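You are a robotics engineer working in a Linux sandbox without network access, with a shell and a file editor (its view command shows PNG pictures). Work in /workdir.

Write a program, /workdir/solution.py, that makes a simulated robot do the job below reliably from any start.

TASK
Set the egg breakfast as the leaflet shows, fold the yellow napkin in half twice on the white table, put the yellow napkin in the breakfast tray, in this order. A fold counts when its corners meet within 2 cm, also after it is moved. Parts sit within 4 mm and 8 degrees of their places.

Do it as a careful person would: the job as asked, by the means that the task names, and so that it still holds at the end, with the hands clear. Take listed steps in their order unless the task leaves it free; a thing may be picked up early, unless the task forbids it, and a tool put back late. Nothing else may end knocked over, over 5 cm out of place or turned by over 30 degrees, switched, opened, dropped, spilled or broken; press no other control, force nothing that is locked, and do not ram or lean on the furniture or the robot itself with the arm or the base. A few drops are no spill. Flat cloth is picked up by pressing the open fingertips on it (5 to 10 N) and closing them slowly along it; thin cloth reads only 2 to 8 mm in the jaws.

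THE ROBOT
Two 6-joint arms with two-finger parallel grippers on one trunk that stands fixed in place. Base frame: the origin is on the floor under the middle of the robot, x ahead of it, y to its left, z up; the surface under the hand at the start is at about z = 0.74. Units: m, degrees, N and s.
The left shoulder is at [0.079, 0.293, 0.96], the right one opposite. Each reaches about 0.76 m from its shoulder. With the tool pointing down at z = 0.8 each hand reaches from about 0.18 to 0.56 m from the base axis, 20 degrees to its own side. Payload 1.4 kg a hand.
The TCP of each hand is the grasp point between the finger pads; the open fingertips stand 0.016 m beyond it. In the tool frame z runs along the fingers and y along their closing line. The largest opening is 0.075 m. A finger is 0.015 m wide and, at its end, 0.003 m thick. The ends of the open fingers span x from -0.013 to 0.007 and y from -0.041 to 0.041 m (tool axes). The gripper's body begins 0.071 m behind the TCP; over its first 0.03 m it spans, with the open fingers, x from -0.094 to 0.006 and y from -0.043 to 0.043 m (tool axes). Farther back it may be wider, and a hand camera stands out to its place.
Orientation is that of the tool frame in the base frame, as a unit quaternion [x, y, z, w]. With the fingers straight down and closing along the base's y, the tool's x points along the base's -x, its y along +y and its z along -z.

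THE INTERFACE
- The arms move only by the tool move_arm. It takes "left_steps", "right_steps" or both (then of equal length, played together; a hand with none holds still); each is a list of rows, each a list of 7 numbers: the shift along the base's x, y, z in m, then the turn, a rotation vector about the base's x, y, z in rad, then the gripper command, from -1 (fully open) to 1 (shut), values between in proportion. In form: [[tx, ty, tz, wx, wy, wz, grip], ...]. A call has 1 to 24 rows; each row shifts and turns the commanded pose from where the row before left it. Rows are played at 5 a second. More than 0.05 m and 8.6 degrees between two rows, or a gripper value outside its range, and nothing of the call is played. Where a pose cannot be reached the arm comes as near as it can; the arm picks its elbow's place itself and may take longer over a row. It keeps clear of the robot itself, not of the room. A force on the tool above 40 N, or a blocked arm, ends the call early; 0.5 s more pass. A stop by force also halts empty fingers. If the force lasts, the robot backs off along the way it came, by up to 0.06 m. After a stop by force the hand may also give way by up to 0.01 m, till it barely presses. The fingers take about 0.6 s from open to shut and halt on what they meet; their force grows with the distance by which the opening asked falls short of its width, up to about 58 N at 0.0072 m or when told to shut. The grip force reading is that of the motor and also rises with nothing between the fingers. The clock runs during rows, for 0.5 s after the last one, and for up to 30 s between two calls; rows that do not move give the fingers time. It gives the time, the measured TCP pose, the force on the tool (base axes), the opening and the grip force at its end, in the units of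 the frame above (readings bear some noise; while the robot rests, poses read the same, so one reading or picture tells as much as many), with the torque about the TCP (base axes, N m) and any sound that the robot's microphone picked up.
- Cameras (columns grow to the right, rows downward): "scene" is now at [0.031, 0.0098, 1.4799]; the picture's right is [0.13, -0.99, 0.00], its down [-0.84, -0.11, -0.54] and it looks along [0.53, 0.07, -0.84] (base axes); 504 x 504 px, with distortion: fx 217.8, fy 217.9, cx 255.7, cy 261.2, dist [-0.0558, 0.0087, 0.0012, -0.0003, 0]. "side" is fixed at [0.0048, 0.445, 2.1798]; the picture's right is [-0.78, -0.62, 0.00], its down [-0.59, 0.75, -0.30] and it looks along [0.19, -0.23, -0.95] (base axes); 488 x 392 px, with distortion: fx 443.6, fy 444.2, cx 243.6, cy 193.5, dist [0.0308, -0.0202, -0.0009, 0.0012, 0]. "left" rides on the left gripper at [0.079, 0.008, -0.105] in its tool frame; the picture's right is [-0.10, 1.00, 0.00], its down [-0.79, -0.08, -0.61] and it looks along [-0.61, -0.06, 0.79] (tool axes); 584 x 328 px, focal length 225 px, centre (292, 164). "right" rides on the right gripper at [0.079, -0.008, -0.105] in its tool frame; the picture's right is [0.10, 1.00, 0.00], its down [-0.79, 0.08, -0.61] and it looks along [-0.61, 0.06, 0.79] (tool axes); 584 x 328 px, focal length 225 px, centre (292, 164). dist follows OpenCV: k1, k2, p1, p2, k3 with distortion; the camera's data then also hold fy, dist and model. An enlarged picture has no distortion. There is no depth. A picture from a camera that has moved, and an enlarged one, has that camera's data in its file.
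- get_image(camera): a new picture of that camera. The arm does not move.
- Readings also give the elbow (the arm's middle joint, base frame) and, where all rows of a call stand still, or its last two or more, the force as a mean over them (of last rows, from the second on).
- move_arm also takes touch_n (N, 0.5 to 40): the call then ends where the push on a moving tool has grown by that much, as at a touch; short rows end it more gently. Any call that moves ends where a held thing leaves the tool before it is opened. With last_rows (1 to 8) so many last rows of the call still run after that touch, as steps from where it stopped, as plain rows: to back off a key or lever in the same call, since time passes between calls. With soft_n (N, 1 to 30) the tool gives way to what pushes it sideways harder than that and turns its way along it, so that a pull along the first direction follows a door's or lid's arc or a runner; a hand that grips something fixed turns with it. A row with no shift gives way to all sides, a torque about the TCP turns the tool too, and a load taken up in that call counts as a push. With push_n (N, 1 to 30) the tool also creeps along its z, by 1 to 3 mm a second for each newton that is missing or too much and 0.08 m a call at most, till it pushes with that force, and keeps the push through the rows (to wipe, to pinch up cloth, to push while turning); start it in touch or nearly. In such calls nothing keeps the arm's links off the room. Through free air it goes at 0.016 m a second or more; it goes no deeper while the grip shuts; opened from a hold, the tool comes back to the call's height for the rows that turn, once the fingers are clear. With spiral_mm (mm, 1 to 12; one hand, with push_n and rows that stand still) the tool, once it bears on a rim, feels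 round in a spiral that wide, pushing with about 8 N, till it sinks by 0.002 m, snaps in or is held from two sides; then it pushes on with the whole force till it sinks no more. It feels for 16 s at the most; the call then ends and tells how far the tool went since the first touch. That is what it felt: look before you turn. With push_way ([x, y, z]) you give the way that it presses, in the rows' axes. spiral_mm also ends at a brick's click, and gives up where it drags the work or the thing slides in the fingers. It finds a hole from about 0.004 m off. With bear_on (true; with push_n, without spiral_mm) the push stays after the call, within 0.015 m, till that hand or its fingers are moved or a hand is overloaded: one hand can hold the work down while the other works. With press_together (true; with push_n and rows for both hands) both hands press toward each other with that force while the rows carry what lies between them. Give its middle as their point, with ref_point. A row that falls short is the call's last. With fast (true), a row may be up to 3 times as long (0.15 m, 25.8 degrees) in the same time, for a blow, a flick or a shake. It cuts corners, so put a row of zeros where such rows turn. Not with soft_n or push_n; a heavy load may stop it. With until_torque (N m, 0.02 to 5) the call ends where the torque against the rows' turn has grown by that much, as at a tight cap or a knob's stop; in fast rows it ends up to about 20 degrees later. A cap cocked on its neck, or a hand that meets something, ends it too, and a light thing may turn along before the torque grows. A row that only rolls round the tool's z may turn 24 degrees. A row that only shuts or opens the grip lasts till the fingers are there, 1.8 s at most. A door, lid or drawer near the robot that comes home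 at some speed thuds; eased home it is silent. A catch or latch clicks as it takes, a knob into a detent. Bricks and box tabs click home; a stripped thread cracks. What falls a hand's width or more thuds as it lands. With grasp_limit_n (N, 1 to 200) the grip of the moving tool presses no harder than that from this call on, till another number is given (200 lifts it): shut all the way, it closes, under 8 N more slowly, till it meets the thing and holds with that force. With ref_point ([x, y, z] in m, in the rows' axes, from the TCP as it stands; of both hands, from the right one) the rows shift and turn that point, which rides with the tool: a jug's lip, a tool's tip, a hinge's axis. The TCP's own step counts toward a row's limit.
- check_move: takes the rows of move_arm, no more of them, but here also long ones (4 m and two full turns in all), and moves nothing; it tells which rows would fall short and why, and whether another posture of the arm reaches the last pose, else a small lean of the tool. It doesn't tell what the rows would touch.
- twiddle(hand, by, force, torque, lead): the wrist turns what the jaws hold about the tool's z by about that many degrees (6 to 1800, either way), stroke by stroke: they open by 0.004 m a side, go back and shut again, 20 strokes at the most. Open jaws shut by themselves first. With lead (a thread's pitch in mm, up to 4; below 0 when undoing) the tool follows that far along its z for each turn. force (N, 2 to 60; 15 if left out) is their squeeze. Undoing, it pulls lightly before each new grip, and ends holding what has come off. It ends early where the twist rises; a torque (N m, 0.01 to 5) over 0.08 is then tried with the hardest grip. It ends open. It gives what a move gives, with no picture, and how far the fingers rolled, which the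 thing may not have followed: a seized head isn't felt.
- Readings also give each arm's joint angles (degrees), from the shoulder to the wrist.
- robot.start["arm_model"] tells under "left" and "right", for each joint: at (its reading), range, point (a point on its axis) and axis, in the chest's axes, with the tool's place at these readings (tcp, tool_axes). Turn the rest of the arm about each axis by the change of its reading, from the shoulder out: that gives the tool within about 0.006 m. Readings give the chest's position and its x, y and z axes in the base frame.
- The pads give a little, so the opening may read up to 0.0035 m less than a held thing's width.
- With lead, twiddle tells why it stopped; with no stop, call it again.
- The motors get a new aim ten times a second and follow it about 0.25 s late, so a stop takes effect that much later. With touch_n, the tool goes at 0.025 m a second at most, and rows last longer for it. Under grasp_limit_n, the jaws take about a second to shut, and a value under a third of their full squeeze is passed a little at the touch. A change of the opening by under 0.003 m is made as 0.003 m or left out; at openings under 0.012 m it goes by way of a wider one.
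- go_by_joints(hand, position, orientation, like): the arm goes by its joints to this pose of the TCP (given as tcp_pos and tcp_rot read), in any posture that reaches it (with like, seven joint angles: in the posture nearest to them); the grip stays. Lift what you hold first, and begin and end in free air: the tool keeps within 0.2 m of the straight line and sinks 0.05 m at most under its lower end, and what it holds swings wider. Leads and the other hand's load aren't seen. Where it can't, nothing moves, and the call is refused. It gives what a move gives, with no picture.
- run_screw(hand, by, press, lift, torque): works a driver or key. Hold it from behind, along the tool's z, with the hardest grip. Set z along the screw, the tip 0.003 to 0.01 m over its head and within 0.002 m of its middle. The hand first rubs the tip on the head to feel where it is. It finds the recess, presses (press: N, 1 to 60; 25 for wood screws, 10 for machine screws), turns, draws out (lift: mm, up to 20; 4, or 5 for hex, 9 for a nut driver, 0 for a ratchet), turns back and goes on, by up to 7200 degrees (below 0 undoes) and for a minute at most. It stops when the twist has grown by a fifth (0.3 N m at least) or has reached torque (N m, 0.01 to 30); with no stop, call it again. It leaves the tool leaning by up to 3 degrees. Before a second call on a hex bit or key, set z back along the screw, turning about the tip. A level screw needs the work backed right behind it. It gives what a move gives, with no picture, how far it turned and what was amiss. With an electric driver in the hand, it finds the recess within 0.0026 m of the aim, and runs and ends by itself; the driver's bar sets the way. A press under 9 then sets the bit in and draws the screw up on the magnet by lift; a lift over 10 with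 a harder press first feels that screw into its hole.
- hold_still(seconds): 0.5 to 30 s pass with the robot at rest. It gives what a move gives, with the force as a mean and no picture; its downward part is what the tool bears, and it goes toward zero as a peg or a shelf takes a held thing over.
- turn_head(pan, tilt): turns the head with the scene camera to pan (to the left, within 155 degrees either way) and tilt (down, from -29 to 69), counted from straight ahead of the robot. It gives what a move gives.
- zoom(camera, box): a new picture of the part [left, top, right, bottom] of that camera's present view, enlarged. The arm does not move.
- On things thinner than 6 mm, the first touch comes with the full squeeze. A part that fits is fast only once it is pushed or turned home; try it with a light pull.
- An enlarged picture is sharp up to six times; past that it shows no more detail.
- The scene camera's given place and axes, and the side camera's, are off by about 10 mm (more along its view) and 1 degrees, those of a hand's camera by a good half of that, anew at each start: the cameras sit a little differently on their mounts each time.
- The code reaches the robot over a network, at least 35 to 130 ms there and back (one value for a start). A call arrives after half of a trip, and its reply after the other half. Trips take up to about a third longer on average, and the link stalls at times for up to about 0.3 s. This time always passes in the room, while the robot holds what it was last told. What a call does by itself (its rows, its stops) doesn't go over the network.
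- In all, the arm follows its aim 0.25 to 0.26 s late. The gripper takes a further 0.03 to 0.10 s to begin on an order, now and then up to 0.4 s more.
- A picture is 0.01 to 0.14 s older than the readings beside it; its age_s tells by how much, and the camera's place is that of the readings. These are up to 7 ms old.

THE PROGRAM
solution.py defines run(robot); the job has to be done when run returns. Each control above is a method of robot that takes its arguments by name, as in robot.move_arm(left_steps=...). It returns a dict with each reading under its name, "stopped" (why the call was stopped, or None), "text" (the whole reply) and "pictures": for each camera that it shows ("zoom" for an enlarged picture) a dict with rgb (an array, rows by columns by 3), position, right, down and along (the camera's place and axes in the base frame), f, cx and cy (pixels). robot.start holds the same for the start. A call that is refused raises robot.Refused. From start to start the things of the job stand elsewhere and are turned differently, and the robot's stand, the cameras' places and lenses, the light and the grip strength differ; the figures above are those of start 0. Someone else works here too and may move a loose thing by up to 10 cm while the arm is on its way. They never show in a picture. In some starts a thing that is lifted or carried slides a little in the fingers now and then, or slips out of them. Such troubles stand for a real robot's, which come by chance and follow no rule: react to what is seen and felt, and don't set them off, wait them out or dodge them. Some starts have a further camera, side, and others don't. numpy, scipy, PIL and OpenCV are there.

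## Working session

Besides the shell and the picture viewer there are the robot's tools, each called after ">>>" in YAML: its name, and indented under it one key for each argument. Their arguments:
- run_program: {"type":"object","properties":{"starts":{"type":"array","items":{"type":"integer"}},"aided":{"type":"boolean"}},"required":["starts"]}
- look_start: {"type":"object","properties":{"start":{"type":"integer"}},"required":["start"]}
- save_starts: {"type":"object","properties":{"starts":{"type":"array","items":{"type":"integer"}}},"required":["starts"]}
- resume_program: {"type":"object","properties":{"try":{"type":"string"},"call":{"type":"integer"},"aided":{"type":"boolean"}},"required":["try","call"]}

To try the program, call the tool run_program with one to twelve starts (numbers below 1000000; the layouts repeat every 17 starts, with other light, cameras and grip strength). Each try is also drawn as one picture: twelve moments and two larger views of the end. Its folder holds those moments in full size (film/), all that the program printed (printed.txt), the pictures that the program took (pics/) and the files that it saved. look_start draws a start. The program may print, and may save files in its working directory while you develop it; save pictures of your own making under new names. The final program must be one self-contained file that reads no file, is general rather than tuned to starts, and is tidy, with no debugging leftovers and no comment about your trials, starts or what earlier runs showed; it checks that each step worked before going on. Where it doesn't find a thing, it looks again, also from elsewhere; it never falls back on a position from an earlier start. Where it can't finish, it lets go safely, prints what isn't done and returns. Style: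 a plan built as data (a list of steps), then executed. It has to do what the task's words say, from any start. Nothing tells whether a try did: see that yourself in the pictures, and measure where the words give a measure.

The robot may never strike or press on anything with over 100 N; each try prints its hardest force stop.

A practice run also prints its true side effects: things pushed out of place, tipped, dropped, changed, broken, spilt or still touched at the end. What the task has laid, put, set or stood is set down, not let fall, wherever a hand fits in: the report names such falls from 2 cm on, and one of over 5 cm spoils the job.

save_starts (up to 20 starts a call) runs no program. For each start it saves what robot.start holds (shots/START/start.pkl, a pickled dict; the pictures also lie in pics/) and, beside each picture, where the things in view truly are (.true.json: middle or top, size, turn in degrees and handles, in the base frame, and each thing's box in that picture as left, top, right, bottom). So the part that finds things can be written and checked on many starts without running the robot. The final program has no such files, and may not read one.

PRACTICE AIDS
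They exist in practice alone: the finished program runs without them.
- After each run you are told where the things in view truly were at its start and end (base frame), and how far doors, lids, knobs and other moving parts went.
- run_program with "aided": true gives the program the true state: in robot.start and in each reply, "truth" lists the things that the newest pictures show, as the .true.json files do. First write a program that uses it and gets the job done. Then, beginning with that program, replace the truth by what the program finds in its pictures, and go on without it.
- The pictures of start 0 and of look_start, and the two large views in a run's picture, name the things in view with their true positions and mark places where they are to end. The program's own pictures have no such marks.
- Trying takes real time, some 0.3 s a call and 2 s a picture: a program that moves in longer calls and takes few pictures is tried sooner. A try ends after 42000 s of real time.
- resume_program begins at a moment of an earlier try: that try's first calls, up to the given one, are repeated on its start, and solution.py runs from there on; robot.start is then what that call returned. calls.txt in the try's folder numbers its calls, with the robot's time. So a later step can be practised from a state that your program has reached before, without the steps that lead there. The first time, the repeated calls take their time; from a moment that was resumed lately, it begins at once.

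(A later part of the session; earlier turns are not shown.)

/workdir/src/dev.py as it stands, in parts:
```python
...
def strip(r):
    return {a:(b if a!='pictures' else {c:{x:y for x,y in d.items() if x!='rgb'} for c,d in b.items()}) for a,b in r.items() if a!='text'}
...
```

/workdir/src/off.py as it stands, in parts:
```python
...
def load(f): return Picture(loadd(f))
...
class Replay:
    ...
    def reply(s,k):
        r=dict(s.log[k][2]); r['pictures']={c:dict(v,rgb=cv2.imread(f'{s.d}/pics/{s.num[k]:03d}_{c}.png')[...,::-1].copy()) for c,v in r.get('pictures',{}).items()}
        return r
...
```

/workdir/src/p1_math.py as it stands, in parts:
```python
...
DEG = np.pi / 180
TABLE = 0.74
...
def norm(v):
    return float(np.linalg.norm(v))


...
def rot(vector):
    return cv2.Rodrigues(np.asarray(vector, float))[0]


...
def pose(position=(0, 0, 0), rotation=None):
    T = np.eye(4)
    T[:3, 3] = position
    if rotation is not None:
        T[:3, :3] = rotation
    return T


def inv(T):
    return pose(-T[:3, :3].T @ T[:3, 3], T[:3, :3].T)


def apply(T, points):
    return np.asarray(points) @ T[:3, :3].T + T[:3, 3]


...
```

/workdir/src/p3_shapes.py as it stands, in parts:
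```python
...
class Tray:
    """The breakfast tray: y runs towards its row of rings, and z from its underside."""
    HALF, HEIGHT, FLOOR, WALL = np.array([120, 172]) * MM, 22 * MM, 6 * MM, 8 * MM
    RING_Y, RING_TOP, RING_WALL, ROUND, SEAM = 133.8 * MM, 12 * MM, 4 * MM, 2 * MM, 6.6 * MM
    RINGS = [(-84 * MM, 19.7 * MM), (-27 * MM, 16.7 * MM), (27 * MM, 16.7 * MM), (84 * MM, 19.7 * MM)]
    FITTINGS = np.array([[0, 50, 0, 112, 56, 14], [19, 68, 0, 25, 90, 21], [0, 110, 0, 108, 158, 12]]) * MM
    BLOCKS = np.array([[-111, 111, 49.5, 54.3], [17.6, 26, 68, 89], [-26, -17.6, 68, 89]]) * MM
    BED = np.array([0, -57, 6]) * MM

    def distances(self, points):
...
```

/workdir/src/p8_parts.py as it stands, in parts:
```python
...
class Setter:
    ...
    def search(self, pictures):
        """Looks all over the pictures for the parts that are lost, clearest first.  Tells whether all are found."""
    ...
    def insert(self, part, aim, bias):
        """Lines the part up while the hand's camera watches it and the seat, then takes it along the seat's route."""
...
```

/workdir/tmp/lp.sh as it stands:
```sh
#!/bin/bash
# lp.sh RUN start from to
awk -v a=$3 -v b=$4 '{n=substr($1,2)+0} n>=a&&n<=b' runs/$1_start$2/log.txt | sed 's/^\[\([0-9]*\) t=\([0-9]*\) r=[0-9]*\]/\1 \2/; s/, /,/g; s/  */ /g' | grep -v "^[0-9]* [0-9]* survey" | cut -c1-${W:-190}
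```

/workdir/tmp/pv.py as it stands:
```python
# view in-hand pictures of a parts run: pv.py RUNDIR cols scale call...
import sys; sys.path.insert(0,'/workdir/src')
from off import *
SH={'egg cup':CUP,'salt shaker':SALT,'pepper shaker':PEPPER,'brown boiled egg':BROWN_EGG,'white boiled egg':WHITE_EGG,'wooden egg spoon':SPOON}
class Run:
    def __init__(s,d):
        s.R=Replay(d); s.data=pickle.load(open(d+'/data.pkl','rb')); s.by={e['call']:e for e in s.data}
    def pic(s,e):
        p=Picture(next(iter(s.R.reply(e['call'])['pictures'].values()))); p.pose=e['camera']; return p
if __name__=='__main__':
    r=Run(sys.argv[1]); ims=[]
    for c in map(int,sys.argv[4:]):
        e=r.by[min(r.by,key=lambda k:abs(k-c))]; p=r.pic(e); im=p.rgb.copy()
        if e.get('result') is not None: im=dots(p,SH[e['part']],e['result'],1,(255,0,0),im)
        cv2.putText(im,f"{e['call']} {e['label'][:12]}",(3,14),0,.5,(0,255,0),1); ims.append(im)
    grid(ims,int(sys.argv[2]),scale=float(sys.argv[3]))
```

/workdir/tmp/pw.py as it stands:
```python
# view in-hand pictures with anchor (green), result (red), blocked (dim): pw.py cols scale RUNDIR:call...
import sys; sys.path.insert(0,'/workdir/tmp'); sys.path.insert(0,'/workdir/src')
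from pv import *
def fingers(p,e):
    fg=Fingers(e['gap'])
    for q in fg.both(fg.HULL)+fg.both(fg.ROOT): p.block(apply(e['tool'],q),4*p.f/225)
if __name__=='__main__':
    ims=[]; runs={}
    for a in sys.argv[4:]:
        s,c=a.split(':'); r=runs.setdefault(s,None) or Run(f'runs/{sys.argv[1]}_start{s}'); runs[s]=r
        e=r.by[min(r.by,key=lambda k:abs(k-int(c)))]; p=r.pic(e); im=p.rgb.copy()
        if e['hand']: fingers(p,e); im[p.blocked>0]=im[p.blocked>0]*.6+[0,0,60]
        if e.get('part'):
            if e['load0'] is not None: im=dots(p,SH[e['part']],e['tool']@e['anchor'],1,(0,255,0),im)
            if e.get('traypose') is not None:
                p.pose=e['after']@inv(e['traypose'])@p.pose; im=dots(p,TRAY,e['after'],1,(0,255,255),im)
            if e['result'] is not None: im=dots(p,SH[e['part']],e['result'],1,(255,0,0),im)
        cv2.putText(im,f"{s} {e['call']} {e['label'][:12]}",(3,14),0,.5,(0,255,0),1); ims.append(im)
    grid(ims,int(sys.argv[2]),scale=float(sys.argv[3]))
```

```bash
cd /workdir && ls runs | grep ^026 | tr '\n' ' '; cat > tmp/kin_in.py <<'E'
# kinematic prediction at IN sights versus truth
import sys,re; sys.path.insert(0,'/workdir/tmp'); sys.path.insert(0,'/workdir/src')
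from pv import *
import glob
def true_pose(t): return pose([t['centre'][0],t['centre'][1],TABLE],rot(t['yaw']*DEG*Z))
SEAT={'egg cup':[(-.084,.1338,.006),(.084,.1338,.006)],'salt shaker':[(-.027,.1338,.006)],'pepper shaker':[(.027,.1338,.006)],'brown boiled egg':[(-.084,.1338,.0317)],'white boiled egg':[(.084,.1338,.0317)],'wooden egg spoon':[(0,.0788,.016)]}
for d in sorted(glob.glob(f'runs/{sys.argv[1]}_start*')):
    data=pickle.load(open(d+'/data.pkl','rb')); by={e['call']:e for e in data}
    for line in open(d+'/log.txt'):
        if line.rstrip().endswith(' IN'):
            c=int(line[1:].split()[0]); c=max(k for k in by if k<=c); e=by[c]; w=by[max(k for k in by if k<c)]
            name=e['part']; sh=SH[name]
            if len(sys.argv)>2 and not any(a in name for a in sys.argv[2:]): continue
            T=inv(w['tray'])@w['tool']@w['load0']; seat=min(SEAT[name],key=lambda s:norm(T[:3,3]-s))
            kin=(apply(T,sh.middle)-seat-sh.middle)*1e3
            true=re.search(r'true(\[.*?\])',line).group(1); tilt=re.search(r'tilt (\S+)',line).group(1)
            print(d[-3:].strip('t'),c,name[:6],'kin',kin.round(1).tolist(),round(np.arccos(T[2,2])/DEG),'true',true,tilt.split('/')[1])
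E
python3 tmp/kin_in.py 026 cup shaker | sed 's/, /,/g'
```

```text
026_start100 026_start101 026_start85 026_start87 026_start88 026_start89 026_start91 026_start93 026_start94 026_start95 026_start98 026_start99 100 41 egg cu kin [1.4,-3.3,0.5] 1 true [1.0,-2.0,2.2] 6
100 65 egg cu kin [0.7,-2.4,-1.2] 0 true [0.2,-1.2,0.2] 1
100 74 egg cu kin [0.9,-3.3,-0.7] 1 true [-0.8,-1.3,0.2] 1
100 83 egg cu kin [-2.2,2.9,5.1] 1 true [-3.1,4.6,7.2] 2
100 92 egg cu kin [-0.5,0.5,-1.2] 0 true [0.1,0.8,0.2] 1
100 116 salt s kin [0.6,-2.6,2.0] 0 true [-1.0,-0.1,1.7] 3
100 141 pepper kin [-1.0,-2.2,-0.7] 1 true [0.1,-1.2,0.7] 2
101 36 egg cu kin [0.6,-2.7,-0.7] 0 true [0.3,-1.6,1.2] 4
101 65 egg cu kin [0.1,-2.9,-0.3] 0 true [0.5,-2.8,1.2] 4
101 77 egg cu kin [-0.7,-3.5,-0.5] 0 true [0.5,-2.8,1.2] 3
101 86 egg cu kin [0.2,-3.6,-0.3] 1 true [0.4,-1.8,1.2] 2
101 95 egg cu kin [-0.3,-2.8,-0.5] 1 true [0.4,-1.8,0.2] 1
101 119 salt s kin [0.2,-3.9,-0.1] 1 true [0.3,0.3,0.7] 1
101 145 pepper kin [-0.3,-3.0,-0.8] 1 true [-1.0,-0.3,0.7] 1
85 34 egg cu kin [2.9,-2.5,0.9] 1 true [1.7,-1.7,2.2] 6
85 57 egg cu kin [2.8,-4.0,0.4] 1 true [2.8,-3.0,2.2] 8
85 79 salt s kin [2.3,-3.7,-1.2] 1 true [0.8,0.2,0.7] 1
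85 107 pepper kin [-0.2,-2.2,-1.3] 0 true [1.2,-0.1,0.7] 1
87 36 egg cu kin [1.5,-2.6,-0.8] 1 true [1.7,0.2,1.2] 1
87 59 egg cu kin [1.0,-3.1,-0.9] 0 true [-0.7,-1.8,0.2] 1
87 89 salt s kin [1.2,-4.6,0.8] 1 true [-0.2,-0.2,1.7] 2
87 114 pepper kin [0.7,-3.7,0.2] 1 true [2.1,-0.1,1.7] 2
87 123 pepper kin [0.8,-3.6,-2.0] 2 true [0.9,-2.0,1.7] 5
87 138 pepper kin [0.6,-0.6,0.4] 1 true [1.1,-0.0,1.7] 3
87 153 pepper kin [0.8,0.0,0.3] 1 true [-0.1,1.4,1.7] 3
87 194 pepper kin [0.4,-5.1,-0.7] 1 true [0.7,-0.7,0.7] 2
87 206 pepper kin [1.2,-5.0,-1.4] 1 true [-0.9,-4.3,3.7] 12
87 221 pepper kin [-0.3,-0.9,-1.3] 1 true [-0.6,-0.3,0.7] 0
88 50 egg cu kin [0.0,-3.4,0.5] 0 true [1.5,-2.0,2.2] 5
88 72 egg cu kin [0.0,-4.8,0.2] 1 true [1.0,-3.4,2.2] 7
88 100 salt s kin [0.4,-2.6,-0.5] 1 true [1.4,0.1,0.7] 1
88 109 salt s kin [0.4,-4.1,0.4] 1 true [0.3,-0.8,1.7] 5
88 118 salt s kin [-5.5,10.8,14.1] 1 true [-6.0,19.3,16.7] 7
88 136 salt s kin [-0.7,-3.4,0.5] 1 true [-0.5,1.3,1.7] 3
88 164 salt s kin [-0.2,-2.5,0.7] 0 true [0.4,0.2,0.7] 2
88 191 pepper kin [0.7,-2.6,0.7] 0 true [1.0,0.6,1.7] 3
88 203 pepper kin [0.5,-3.1,0.8] 1 true [-0.4,1.0,1.7] 3
88 215 pepper kin [0.3,-0.8,0.7] 1 true [-0.4,1.0,1.7] 3
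88 224 pepper kin [0.6,-1.1,0.5] 1 true [-0.4,1.0,1.7] 3
89 34 egg cu kin [1.7,-3.2,0.9] 0 true [0.4,-2.6,2.2] 6
89 56 egg cu kin [1.0,-3.3,1.2] 1 true [-0.5,-2.8,2.2] 7
89 78 salt s kin [1.6,-2.6,-0.5] 0 true [0.3,-0.6,0.7] 2
89 100 pepper kin [1.2,-3.1,-0.7] 0 true [0.3,0.2,0.7] 1
91 42 egg cu kin [0.8,-3.2,-0.2] 1 true [1.3,-1.3,1.2] 5
91 64 egg cu kin [-0.6,-2.1,-0.4] 0 true [1.3,-2.3,1.2] 2
91 91 salt s kin [0.3,-2.3,0.9] 1 true [-0.7,0.7,1.7] 3
91 113 pepper kin [0.4,-3.2,-0.7] 1 true [-1.0,0.2,0.7] 1
91 122 pepper kin [0.5,-2.8,-0.8] 1 true [0.0,0.2,0.7] 1
91 131 pepper kin [0.7,-2.6,-0.7] 1 true [-1.0,0.2,0.7] 2
91 140 pepper kin [-0.3,-1.6,-0.5] 1 true [-1.0,0.2,1.7] 2
91 168 pepper kin [-0.5,-3.0,-1.2] 1 true [1.0,-0.8,0.7] 1
93 43 egg cu kin [1.0,-1.8,-0.0] 1 true [-0.4,-1.4,1.2] 2
93 55 egg cu kin [0.7,-1.4,-0.3] 1 true [-0.5,-0.4,1.2] 2
93 64 egg cu kin [-1.2,-0.3,4.9] 1 true [-1.7,1.6,6.2] 2
93 73 egg cu kin [-0.1,-0.4,-0.3] 1 true [-0.5,-0.4,1.2] 2
93 97 egg cu kin [0.5,-3.1,-1.1] 1 true [-0.1,-0.6,0.2] 1
93 112 egg cu kin [1.5,-5.2,-0.9] 0 true [1.0,-1.5,0.2] 0
93 130 egg cu kin [-0.8,-3.7,-0.5] 1 true [-0.1,-0.6,0.2] 0
93 148 egg cu kin [-5.0,10.0,5.5] 1 true [-3.9,11.1,7.2] 2
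93 187 egg cu kin [0.9,-3.9,0.7] 1 true [-0.3,-1.0,0.2] 1
93 199 egg cu kin [0.8,-4.3,0.4] 1 true [-0.3,-1.0,0.2] 1
93 208 egg cu kin [-4.0,0.5,6.2] 1 true [-5.7,3.5,7.2] 2
93 217 egg cu kin [-1.0,-1.6,-0.0] 1 true [-1.3,-1.1,0.2] 2
93 239 salt s kin [3.2,-3.1,-0.3] 1 true [1.1,1.5,0.7] 1
93 264 pepper kin [2.4,-4.4,0.4] 1 true [-0.8,-0.3,1.7] 3
93 273 pepper kin [0.9,-2.2,0.3] 1 true [-0.9,0.7,1.7] 3
93 282 pepper kin [-0.4,4.0,5.8] 1 true [-0.5,6.7,7.7] 1
93 291 pepper kin [-1.7,6.1,6.0] 2 true [-0.8,8.7,7.7] 1
93 319 pepper kin [0.9,-3.2,-0.7] 1 true [-1.2,0.3,0.7] 1
94 42 egg cu kin [1.1,-2.7,-0.2] 0 true [1.3,-1.6,1.2] 4
94 51 egg cu kin [0.8,-2.7,-0.6] 0 true [0.3,-0.6,1.2] 3
94 60 egg cu kin [0.4,-1.0,-0.1] 1 true [0.3,0.4,1.2] 3
94 85 egg cu kin [0.5,-1.8,-0.5] 0 true [1.4,-1.7,0.2] 1
94 110 salt s kin [0.7,-3.0,0.0] 1 true [1.3,0.4,1.7] 2
94 119 salt s kin [0.4,-3.3,-0.4] 1 true [2.4,-1.6,1.7] 5
94 141 pepper kin [0.2,-3.5,-0.1] 1 true [-1.0,-0.3,1.7] 2
94 150 pepper kin [0.9,-4.0,-0.3] 1 true [0.0,-0.2,1.7] 2
94 159 pepper kin [-0.8,-1.6,-0.9] 1 true [-1.0,-0.3,1.7] 3
95 36 egg cu kin [0.6,-2.3,-0.0] 1 true [-0.9,-4.1,2.2] 8
95 61 egg cu kin [1.3,-4.9,0.9] 1 true [-0.7,-3.3,3.2] 9
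95 83 salt s kin [-0.4,-2.7,-1.1] 0 true [-2.0,-0.1,1.7] 2
95 92 salt s kin [-0.3,-2.5,-0.6] 1 true [-1.0,-0.1,1.7] 3
95 104 salt s kin [-0.9,-1.0,-0.5] 1 true [-1.1,0.9,1.7] 3
95 113 salt s kin [-1.6,-0.2,0.1] 2 true [-1.1,0.9,1.7] 4
95 141 salt s kin [0.9,-2.3,-1.0] 1 true [-0.0,-0.0,1.7] 2
95 159 salt s kin [-0.3,-3.6,-2.3] 1 true [-0.0,-0.0,0.7] 1
95 171 salt s kin [-1.7,-1.6,-2.0] 1 true [-1.0,-1.1,0.7] 2
95 183 salt s kin [-2.5,-0.7,2.2] 1 true [-1.0,-1.1,5.7] 1
95 214 salt s kin [1.0,-2.6,-1.8] 1 true [-0.0,-0.0,0.7] 2
95 226 salt s kin [-0.1,-3.3,4.6] 1 true [-1.0,-1.1,5.7] 4
95 235 salt s kin [-0.1,-1.2,0.4] 1 true [-1.1,0.9,1.7] 4
95 263 pepper kin [0.4,-1.2,3.9] 0 true [0.1,-2.2,6.7] 1
95 275 pepper kin [-0.1,-3.7,-2.1] 1 true [0.0,-0.2,0.7] 1
95 284 pepper kin [0.5,-5.0,-2.1] 1 true [1.1,-1.1,0.7] 1
98 38 egg cu kin [-1.5,1.6,0.8] 0 true [-0.4,0.2,0.2] 0
98 62 egg cu kin [-1.5,1.7,1.4] 1 true [-1.2,1.4,1.2] 3
98 84 salt s kin [-1.1,1.7,0.6] 1 true [-1.3,0.3,0.7] 0
98 110 pepper kin [-1.5,1.0,0.1] 0 true [-1.3,0.4,0.7] 1
99 35 egg cu kin [-0.4,3.2,-0.7] 1 true [-1.7,0.7,0.2] 0
99 58 egg cu kin [-1.3,1.6,1.0] 0 true [-2.6,2.8,1.2] 4
99 85 salt s kin [-0.5,1.8,-0.4] 0 true [1.7,1.2,0.7] 1
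99 115 pepper kin [-0.7,1.7,-0.3] 1 true [0.7,0.3,0.7] 1
```

```bash
cd /workdir && python3 tmp/kin_in.py 026 boiled spoon | sed 's/, /,/g' | awk '{k=$1" "$3; n[k]++; if(n[k]<=2 || $3=="wooden") print}'; for s in 85 98 101; do grep -n "== wooden" runs/026_start$s/log.txt | head -1; done
```

```text
100 178 brown  kin [0.5,-0.5,-1.2] 0 true [3.0,-2.9,1.3] 1
100 190 brown  kin [0.6,-1.3,-6.0] 1 true [3.1,-4.9,3.3] 17
100 279 white  kin [0.3,0.5,-1.2] 0 true [-0.8,-1.3,0.3] 0
100 288 white  kin [0.5,-2.0,-2.8] 0 true [1.3,-3.2,2.3] 13
101 170 brown  kin [-0.2,-1.2,-0.8] 0 true [-1.0,-2.1,0.3] 1
101 194 white  kin [1.0,-0.3,-1.8] 0 true [-0.9,-0.3,0.3] 0
101 218 wooden kin [0.9,-3.3,-4.3] 0 true [-5.0,-2.0,6.5] 0
101 227 wooden kin [1.7,-0.2,-4.9] 1 true [-3.1,-0.9,1.5] 1
85 130 brown  kin [-0.6,-0.8,-0.3] 1 true [2.7,-1.6,1.3] 1
85 160 brown  kin [0.0,0.7,-2.5] 0 true [2.6,-0.6,0.3] 1
85 245 white  kin [-1.3,-1.1,-0.5] 0 true [-0.4,-1.3,0.3] 0
85 257 white  kin [1.8,-3.8,-6.3] 1 true [1.6,-1.1,2.3] 1
85 424 wooden kin [-2.0,2.9,4.1] 0 true [-0.9,6.6,6.5] 1
85 433 wooden kin [-0.0,2.2,4.0] 1 true [1.1,6.8,6.5] 2
85 445 wooden kin [-1.1,3.8,3.7] 2 true [0.9,8.8,6.5] 2
85 457 wooden kin [-1.1,-0.3,3.5] 4 true [-0.6,3.6,5.5] 4
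87 248 brown  kin [1.4,0.6,-0.5] 0 true [1.1,-0.7,1.3] 2
87 263 brown  kin [0.5,-2.8,0.3] 0 true [-0.2,-4.6,2.3] 3
87 289 white  kin [-0.1,-0.4,-1.9] 0 true [-1.5,-0.2,0.3] 1
87 307 white  kin [0.3,-1.5,-6.4] 1 true [-1.3,1.8,7.3] 2
88 264 brown  kin [-1.2,0.4,-1.4] 0 true [-1.4,-0.4,0.3] 2
88 273 brown  kin [0.7,0.3,-0.5] 0 true [0.6,-0.6,1.3] 5
89 123 brown  kin [1.4,-0.1,-1.1] 0 true [3.3,-0.5,1.3] 2
89 156 brown  kin [-0.4,0.3,-2.3] 0 true [2.3,-0.6,0.3] 2
91 191 brown  kin [-0.8,-0.1,-1.0] 0 true [1.0,-0.8,1.3] 1
91 203 brown  kin [-0.4,0.3,-1.7] 0 true [1.0,-0.8,1.3] 3
91 292 white  kin [1.7,-0.6,-1.6] 0 true [3.0,-2.8,0.3] 1
91 328 white  kin [0.5,-0.3,-0.8] 0 true [1.0,-1.8,0.3] 5
93 347 brown  kin [-2.7,3.0,5.6] 1 true [0.8,2.1,8.3] 21
93 356 brown  kin [-2.0,1.8,5.3] 1 true [2.1,0.2,8.3] 22
94 182 brown  kin [-1.0,0.4,-1.8] 1 true [0.9,-1.0,0.3] 2
94 220 brown  kin [-0.7,-0.9,-1.7] 0 true [-0.1,-1.0,0.3] 2
95 311 brown  kin [0.8,-0.3,-3.5] 0 true [1.9,-0.9,-0.7] 2
95 329 brown  kin [-0.8,-0.0,-3.4] 0 true [0.9,-1.0,-0.7] 1
95 350 white  kin [0.6,-2.1,-1.9] 0 true [1.3,-4.2,1.3] 2
95 378 white  kin [1.0,-1.5,-1.9] 1 true [2.4,-5.1,1.3] 2
98 139 brown  kin [0.9,0.9,1.4] 0 true [0.6,0.2,2.3] 18
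98 154 brown  kin [0.1,4.3,-1.7] 1 true [2.7,3.1,14.2] 21
98 217 white  kin [-0.8,-0.1,0.4] 0 true [-1.3,0.4,0.3] 0
98 226 white  kin [1.0,-0.5,-3.1] 1 true [-0.3,0.4,0.3] 18
98 421 wooden kin [2.0,-4.6,8.6] 1 true [1.6,-3.8,5.5] 2
98 430 wooden kin [1.2,-2.4,8.7] 2 true [0.7,-1.8,5.5] 3
98 439 wooden kin [1.1,-1.9,8.5] 3 true [0.7,-1.8,5.5] 4
98 448 wooden kin [1.2,-1.9,8.2] 4 true [0.7,-1.8,5.5] 6
99 142 brown  kin [-0.4,-2.1,11.7] 2 true [2.6,-1.9,11.3] 2
99 151 brown  kin [-0.9,-2.8,10.9] 1 true [0.4,-5.8,12.2] 2
157:[396 t=500 r=2056] == wooden egg spoon
165:[403 t=467 r=2008] == wooden egg spoon
84:[198 t=284 r=1214] == wooden egg spoon
```

```bash
cd /workdir && W=175 tmp/lp.sh 026 85 396 460; echo; W=175 tmp/lp.sh 026 98 403 435; echo; W=175 tmp/lp.sh 026 101 198 240; echo;  W=175 tmp/lp.sh 026 99 118 152;
```

```text
396 500 check [0.68] T0.65 err[-0.2,0.3,0.6] tilt 1/4 
396 500 RESULT white boiled egg True [0.5,-0.2,-0.7] 4 31 tray [0.455,-0.023]
396 500 == wooden egg spoon
399 505 inspect [0.86] err[-2.4,2.8,3.0] tilt 1/0 
401 507 follow [0.86] err[-1.7,3.1,2.0] tilt 1/0 tool[5.0,-1.0,24.1]
403 508 follow [0.87] err[-1.9,2.9,1.9] tilt 1/0 tool[-0.7,-1.7,10.2]
405 510 follow [0.91] err[-1.9,3.8,2.4] tilt 1/0 tool[1.5,6.2,13.4]
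407 511 follow [0.87] err[-1.7,3.6,1.9] tilt 1/0 tool[-0.1,0.1,10.8]
408 513 picked gap 9.2 tilt 25 q [4,20,136,21,23,-83] place q [28,65,53,47,18,-50] 
412 519 sight [0.62,0.63] T0.59 err[-1.5,-4.1,-0.7] tilt 1/1 off[-5.1,-0.8,24.8] 1d held[-0.2,-0.0,10.8] true[-3.6,3.3,25.5]
415 521 sight [0.73,0.84] T0.73 err[-2.3,-4.0,-2.3] tilt 1/1 off[-7.3,2.2,12.2] 1d held[-0.0,-0.0,12.5] true[-4.9,6.2,14.5]
418 522 sight [0.77,0.86] T0.86 err[-2.4,-4.2,0.4] tilt 0/0 off[-0.2,1.7,6.9] 0d held[-0.6,0.1,12.1] true[2.2,5.9,6.5]
421 524 sight [0.69,0.81] T0.72 err[-1.7,-4.5,-2.2] tilt 1/1 off[-0.9,4.2,11.3] 1d held[-0.1,0.1,13.1] true[0.9,8.8,13.5]
424 527 sight [0.73,0.85] T0.87 err[-3.0,-4.9,-0.9] tilt 0/1 off[-4.0,1.6,5.6] 0d held[-0.3,0.2,13.2] true[-0.9,6.6,6.5] IN
427 529 sight [0.46,0.5] T0.79 err[0.1,-4.3,1.9] tilt 2/1 off[-0.9,3.2,27.4] 2d held[-0.6,-0.2,10.9] true[-1.0,7.6,25.5]
430 530 sight [0.64,0.83] T0.80 err[-1.7,-5.0,-2.2] tilt 2/1 off[-2.7,2.6,8.3] 2d held[-0.1,0.1,13.5] true[-1.0,7.6,10.5]
433 534 sight [0.71,0.84] T0.87 err[-1.6,-4.4,-0.3] tilt 1/2 off[-0.6,2.4,6.2] 1d held[-0.4,0.3,13.2] true[1.1,6.8,6.5] IN
436 536 sight [0.4,0.48] T0.80 err[-0.4,-4.2,1.3] tilt 3/2 off[0.4,4.5,32.8] 3d held[-0.7,-0.1,11.0] true[0.9,8.8,31.5]
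439 538 sight [0.6,0.75] T0.85 err[-2.5,-4.7,-1.0] tilt 2/1 off[-4.3,0.8,10.5] 2d held[-0.3,0.1,13.5] true[-1.8,5.5,11.5]
442 539 sight [0.65,0.8] T0.87 err[-1.3,-4.5,-0.1] tilt 1/1 off[-0.3,2.3,11.4] 0d held[-0.4,0.1,13.3] true[1.1,6.8,11.5]
445 542 sight [0.66,0.89] T0.87 err[-1.1,-4.3,-0.9] tilt 2/2 off[-0.3,4.4,5.6] 0d held[-0.3,0.2,13.1] true[0.9,8.8,6.5] IN
448 544 sight [0.38,0.5] T0.82 err[-0.9,-4.0,0.1] tilt 3/3 off[-0.2,6.8,28.6] 0d held[0.1,0.1,12.8] true[0.6,10.8,28.5]
451 546 sight [0.58,0.89] T0.84 err[-1.8,-5.0,-0.8] tilt 3/3 off[-5.0,4.3,11.7] 1d held[-0.2,0.2,13.2] true[-3.2,9.3,12.5]
454 547 sight [0.58,0.9] T0.86 err[-0.9,-4.1,-0.5] tilt 3/2 off[-0.9,2.6,10.0] 0d held[-0.1,0.1,13.2] true[0.1,6.7,10.5]
457 551 sight [0.55,0.91] T0.86 err[-0.9,-4.1,-0.5] tilt 4/4 off[-1.5,-0.5,5.0] 0d held[-0.4,0.1,13.0] true[-0.6,3.6,5.5] IN
460 553 sight [0.6,0.62] T0.83 err[-0.5,-4.6,0.3] tilt 4/4 off[-2.5,1.8,28.8] 1d held[-0.5,0.2,13.2] true[-1.9,6.5,28.5]
460 553 TROUBLE the wooden egg spoon does not go into its place ([-1.9,6.5,28.5],4,-1)

403 467 check [0.46] T0.62 err[-1.5,-0.1,-1.2] tilt 5/32 
403 467 RESULT white boiled egg True [0.7,0.3,1.3] 32 -97 tray [0.408,-0.109]
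403 467 == wooden egg spoon
406 476 inspect [0.93] err[3.5,5.0,5.7] tilt 0/0 
408 478 follow [0.94] err[2.8,4.8,6.0] tilt 0/0 tool[0.9,1.1,23.2]
410 480 follow [0.93] err[2.7,5.0,6.0] tilt 0/0 tool[1.1,0.5,11.5]
411 482 picked gap 8.9 tilt 0 q [-23,17,140,23,1,71] place q [42,32,114,32,1,-48] 
415 492 sight [0.62,0.63] T0.58 err[0.8,-0.9,2.4] tilt 1/1 off[5.6,1.1,21.9] 1d held[-0.3,0.1,11.0] true[4.8,2.1,19.5]
418 494 sight [0.8] T0.62 err[0.0,-0.8,1.9] tilt 0/1 off[2.7,-3.6,12.4] 0d held[0.3,0.0,11.1] true[2.7,-2.8,10.5]
421 497 sight [0.85] T0.67 err[1.1,-0.3,2.8] tilt 1/2 off[2.7,-4.1,8.3] 0d held[0.2,-0.0,11.0] true[1.6,-3.8,5.5] IN
424 499 sight [0.59,0.59] T0.60 err[0.4,-0.2,2.1] tilt 1/2 off[2.0,-4.0,27.6] 0d held[0.3,0.1,11.2] true[1.6,-3.8,25.5]
427 501 sight [0.83] T0.61 err[0.3,-0.5,2.9] tilt 1/2 off[1.9,-3.3,12.4] 0d held[0.0,-0.0,11.0] true[1.7,-2.8,9.5]
430 504 sight [0.84] T0.68 err[0.5,-0.3,2.8] tilt 2/3 off[1.1,-2.1,8.3] 0d held[0.1,-0.0,11.0] true[0.7,-1.8,5.5] IN
433 506 sight [0.62,0.63] T0.61 err[0.5,-0.4,1.8] tilt 2/3 off[1.2,-1.1,26.3] 0d held[0.1,0.1,11.2] true[0.7,-0.8,24.5]

198 284 check [0.77] T0.62 err[1.7,-1.0,-0.4] tilt 3/1 
198 284 RESULT white boiled egg True [-1.9,0.7,0.3] 1 0 tray [0.487,-0.244]
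198 284 == wooden egg spoon
201 290 inspect [0.92] err[0.9,-1.7,4.6] tilt 0/0 
203 293 follow [0.93] err[0.1,-1.6,4.6] tilt 0/0 tool[2.9,0.9,22.0]
205 295 follow [0.9] err[1.8,-1.6,4.5] tilt 0/0 tool[0.6,-0.3,12.8]
206 297 picked gap 8.8 tilt 12 q [-30,27,121,23,-12,58] place q [6,63,55,61,-13,97] 
209 302 sight [0.58,0.73] T0.74 err[4.2,-0.4,-6.1] tilt 0/0 off[3.9,2.9,15.4] 1d held[-1.2,0.1,21.4] true[-0.3,3.3,21.5]
212 304 sight [0.72,0.83] T0.73 err[6.1,-0.3,-9.1] tilt 1/1 off[1.6,6.8,12.4] 1d held[-2.5,0.0,24.4] true[-4.5,7.1,21.5]
215 305 sight [0.74,0.84] T0.71 err[5.1,-0.7,-9.9] tilt 1/1 off[-1.3,4.2,13.6] 1d held[-2.2,-0.1,24.8] true[-6.4,5.0,23.5]
218 308 sight [0.44,0.76] T0.67 err[2.5,-0.3,-1.3] tilt 3/0 off[-2.5,-2.3,5.2] 3d held[-0.2,0.2,15.3] true[-5.0,-2.0,6.5] IN
221 310 sight [0.52,0.66] T0.72 err[4.6,0.0,-5.1] tilt 2/0 off[-0.4,-1.9,24.4] 2d held[-1.7,0.0,20.6] true[-5.0,-2.0,29.5]
224 312 sight [0.77,0.84] T0.71 err[4.1,-0.2,-6.0] tilt 0/2 off[1.7,5.0,10.5] 0d held[-1.9,-0.1,21.2] true[-2.4,5.2,16.5]
227 315 sight [0.51,0.84] T0.65 err[2.1,0.0,2.1] tilt 2/1 off[-1.0,-0.8,3.6] 2d held[-0.5,0.1,12.6] true[-3.1,-0.9,1.5] IN
231 319 check [0.83] T0.72 err[2.9,-0.2,0.3] tilt 2/0 
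231 319 RESULT wooden egg spoon True [-3.1,-0.9,0.5] 0 0 tray [0.487,-0.244]
231 319 END [([-1.1,-1.1,0.2],0),([-1.9,0.7,0.2],0),([-1.0,-0.1,0.7],0),([-1.0,-0.3,0.7],0),([-1.1,-1.1,0.3],2),([-1.9,0.7,0.3],1),([-3.1,-0.9,0.5],0)]

119 174 check [0.73] T0.65 err[-1.3,1.9,1.3] tilt 1/0 
119 174 RESULT pepper shaker True [-0.3,0.3,0.7] 0 -125 tray [0.474,-0.072]
119 174 == brown boiled egg
123 181 inspect [0.33,0.33,0.95,0.88,0.46,0.94] err[-2.4,-0.0,1.3] tilt 95/100 
127 186 follow [0.88] err[-3.4,0.2,1.4] tilt 98/100 tool[13.4,-5.7,62.7]
129 189 follow [0.85] err[-3.8,-0.6,1.0] tilt 99/100 tool[2.9,-0.4,21.9]
131 190 follow [0.82] err[-3.8,-0.8,0.9] tilt 99/100 tool[2.5,0.0,10.7]
132 192 picked gap 41.5 tilt 44 q [1,19,152,-32,-13,34] place q [-4,51,107,52,50,57] 
136 201 sight [0.63,0.81] T0.75 err[-1.8,-0.3,0.5] tilt 6/6 off[-2.2,-1.3,17.9] 6d held[3.5,0.4,8.8] true[2.6,0.1,17.2]
139 203 sight [0.64,0.83] T0.76 err[-2.0,-0.2,0.9] tilt 0/0 off[-0.3,1.0,11.1] 0d held[3.9,0.3,7.9] true[1.7,1.2,10.3]
142 205 sight [0.78] T0.67 err[-1.1,1.5,-1.9] tilt 2/2 off[2.0,0.3,9.4] 2d held[4.0,0.3,7.8] true[2.6,-1.9,11.3] IN
145 207 sight [0.67,0.77] T0.64 err[-0.7,3.2,-3.1] tilt 4/2 off[4.7,3.1,25.2] 4d held[3.5,0.5,9.4] true[3.6,-0.9,28.2]
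148 209 sight [0.79] T0.67 err[-0.7,2.4,-3.0] tilt 2/2 off[-0.2,-2.6,10.3] 2d held[3.9,0.2,8.4] true[1.5,-4.8,13.2]
151 211 sight [0.83] T0.69 err[-2.2,6.7,-0.2] tilt 1/2 off[-1.7,1.5,12.1] 1d held[4.0,0.2,7.8] true[0.4,-5.8,12.2] IN
```

```bash
cd /workdir && python3 tmp/pw.py 026 2 1.25 85:421 85:424 98:418 98:430 101:209 101:215
```

```text
(no output)
```

View /workdir/tmp/m.png

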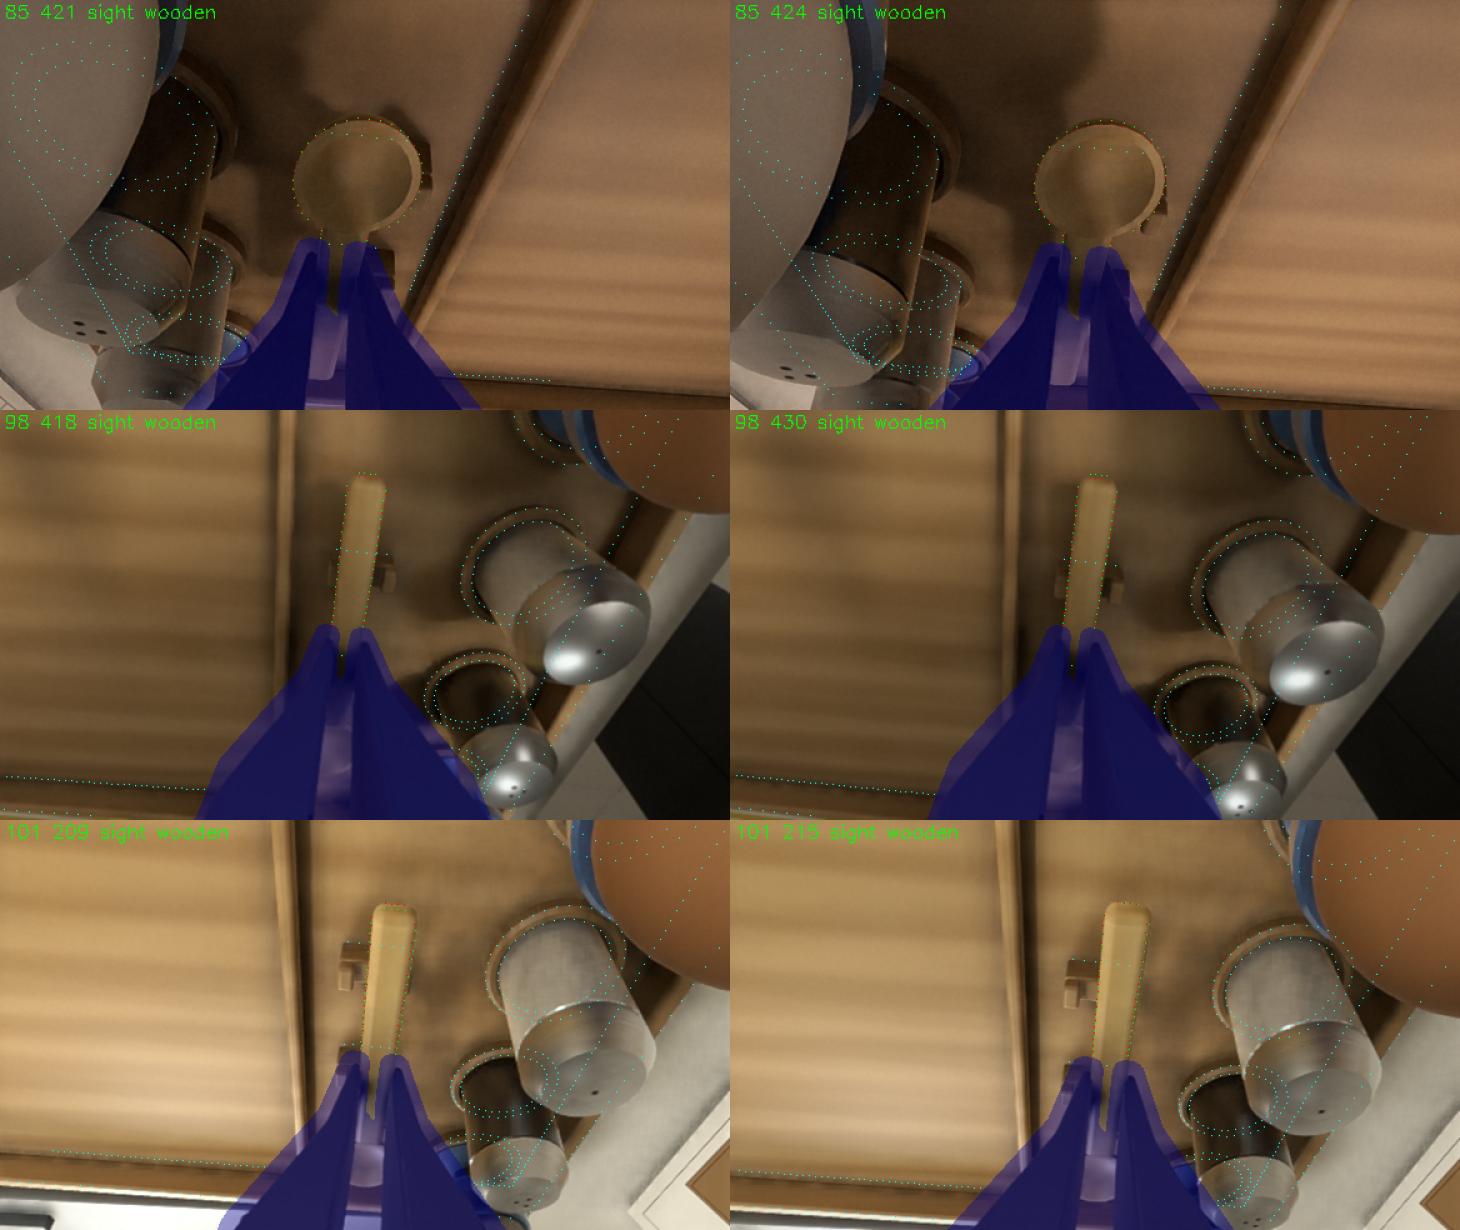

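```bash
cd /workdir && python3 - <<'E'
import sys; sys.path.insert(0,'tmp'); sys.path.insert(0,'src')
from pv import *
r=Run('runs/026_start98')
for c in (417,420,429,438,447):
    e=r.by[c]; t=e['truth']['wooden egg spoon'][0]; print(c,t, e['truth']['breakfast tray'][0]['centre'],e['truth']['breakfast tray'][0]['yaw'])
    print((inv(e['tray'])@e['tool']).round(3)[:3].tolist())
print(r.R.reply(428)['text'][:600])
E
python3 tmp/pw.py 026 2 1.25 98:420 98:447 85:423 85:456
```

```text
417 {'name': 'wooden egg spoon', 'centre': [0.332, -0.109, 0.768], 'size': [0.113, 0.023, 0.007], 'yaw': 92.0, 'tilt': 1, 'foot_top_z': [0.764, 0.773]} [0.408, -0.109, 0.751] 92.0
[[-1.0, -0.007, 0.003, 0.002], [-0.007, 1.0, 0.002, 0.075], [-0.003, 0.002, -1.0, 0.044]]
420 {'name': 'wooden egg spoon', 'centre': [0.333, -0.11, 0.764], 'size': [0.113, 0.023, 0.007], 'yaw': 92.0, 'tilt': 2, 'foot_top_z': [0.76, 0.768]} [0.408, -0.109, 0.751] 92.0
[[-1.0, -0.007, 0.003, 0.002], [-0.007, 1.0, -0.02, 0.074], [-0.003, -0.02, -1.0, 0.038]]
429 {'name': 'wooden egg spoon', 'centre': [0.331, -0.111, 0.764], 'size': [0.113, 0.023, 0.007], 'yaw': 92.0, 'tilt': 3, 'foot_top_z': [0.76, 0.768]} [0.408, -0.109, 0.751] 92.0
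[[-1.0, -0.007, 0.005, 0.001], [-0.007, 0.999, -0.034, 0.077], [-0.005, -0.034, -0.999, 0.038]]
438 {'name': 'wooden egg spoon', 'centre': [0.331, -0.111, 0.764], 'size': [0.113, 0.023, 0.007], 'yaw': 92.0, 'tilt': 4, 'foot_top_z': [0.76, 0.769]} [0.408, -0.109, 0.751] 92.0
[[-1.0, -0.007, 0.005, 0.001], [-0.007, 0.999, -0.049, 0.077], [-0.005, -0.049, -0.999, 0.038]]
447 {'name': 'wooden egg spoon', 'centre': [0.331, -0.111, 0.764], 'size': [0.113, 0.023, 0.007], 'yaw': 92.0, 'tilt': 6, 'foot_top_z': [0.759, 0.769]} [0.408, -0.109, 0.751] 92.0
[[-1.0, -0.007, 0.005, 0.001], [-0.007, 0.997, -0.076, 0.078], [-0.005, -0.076, -0.997, 0.038]]
t: 504.2
left_tcp_pos: [0.152, 0.592, 1.0074]
left_tcp_rot: [-0.587, 0.808, 0.025, 0.036]
left_wrist_force: [0.4, 0.6, -0.2]
left_torque: [0.03, 0.0, 0.01]
left_finger_gap: 0.0749
left_gripper_force: 0.1
left_joint angles: [-72.5, 12.9, 0.0, 83.3, 78.8, 89.8, -0.6]
left_elbow: [0.084, 0.375, 1.2171]
right_tcp_pos: [0.3242, -0.1081, 0.779]
right_tcp_rot: [-0.706, 0.708, -0.002, 0.03]
right_wrist_force: [-1.8, -2.7, 8.9]
right_torque: [0.14, -0.04, 0.01]
right_finger_gap: 0.0089
right_gripper_force: 33.0
right_joint angles: [41.8, 29.9, 0.0, 115.7, 30.9, 90.0, -48.1]
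right_elbow: [0.1729, -0.199
```

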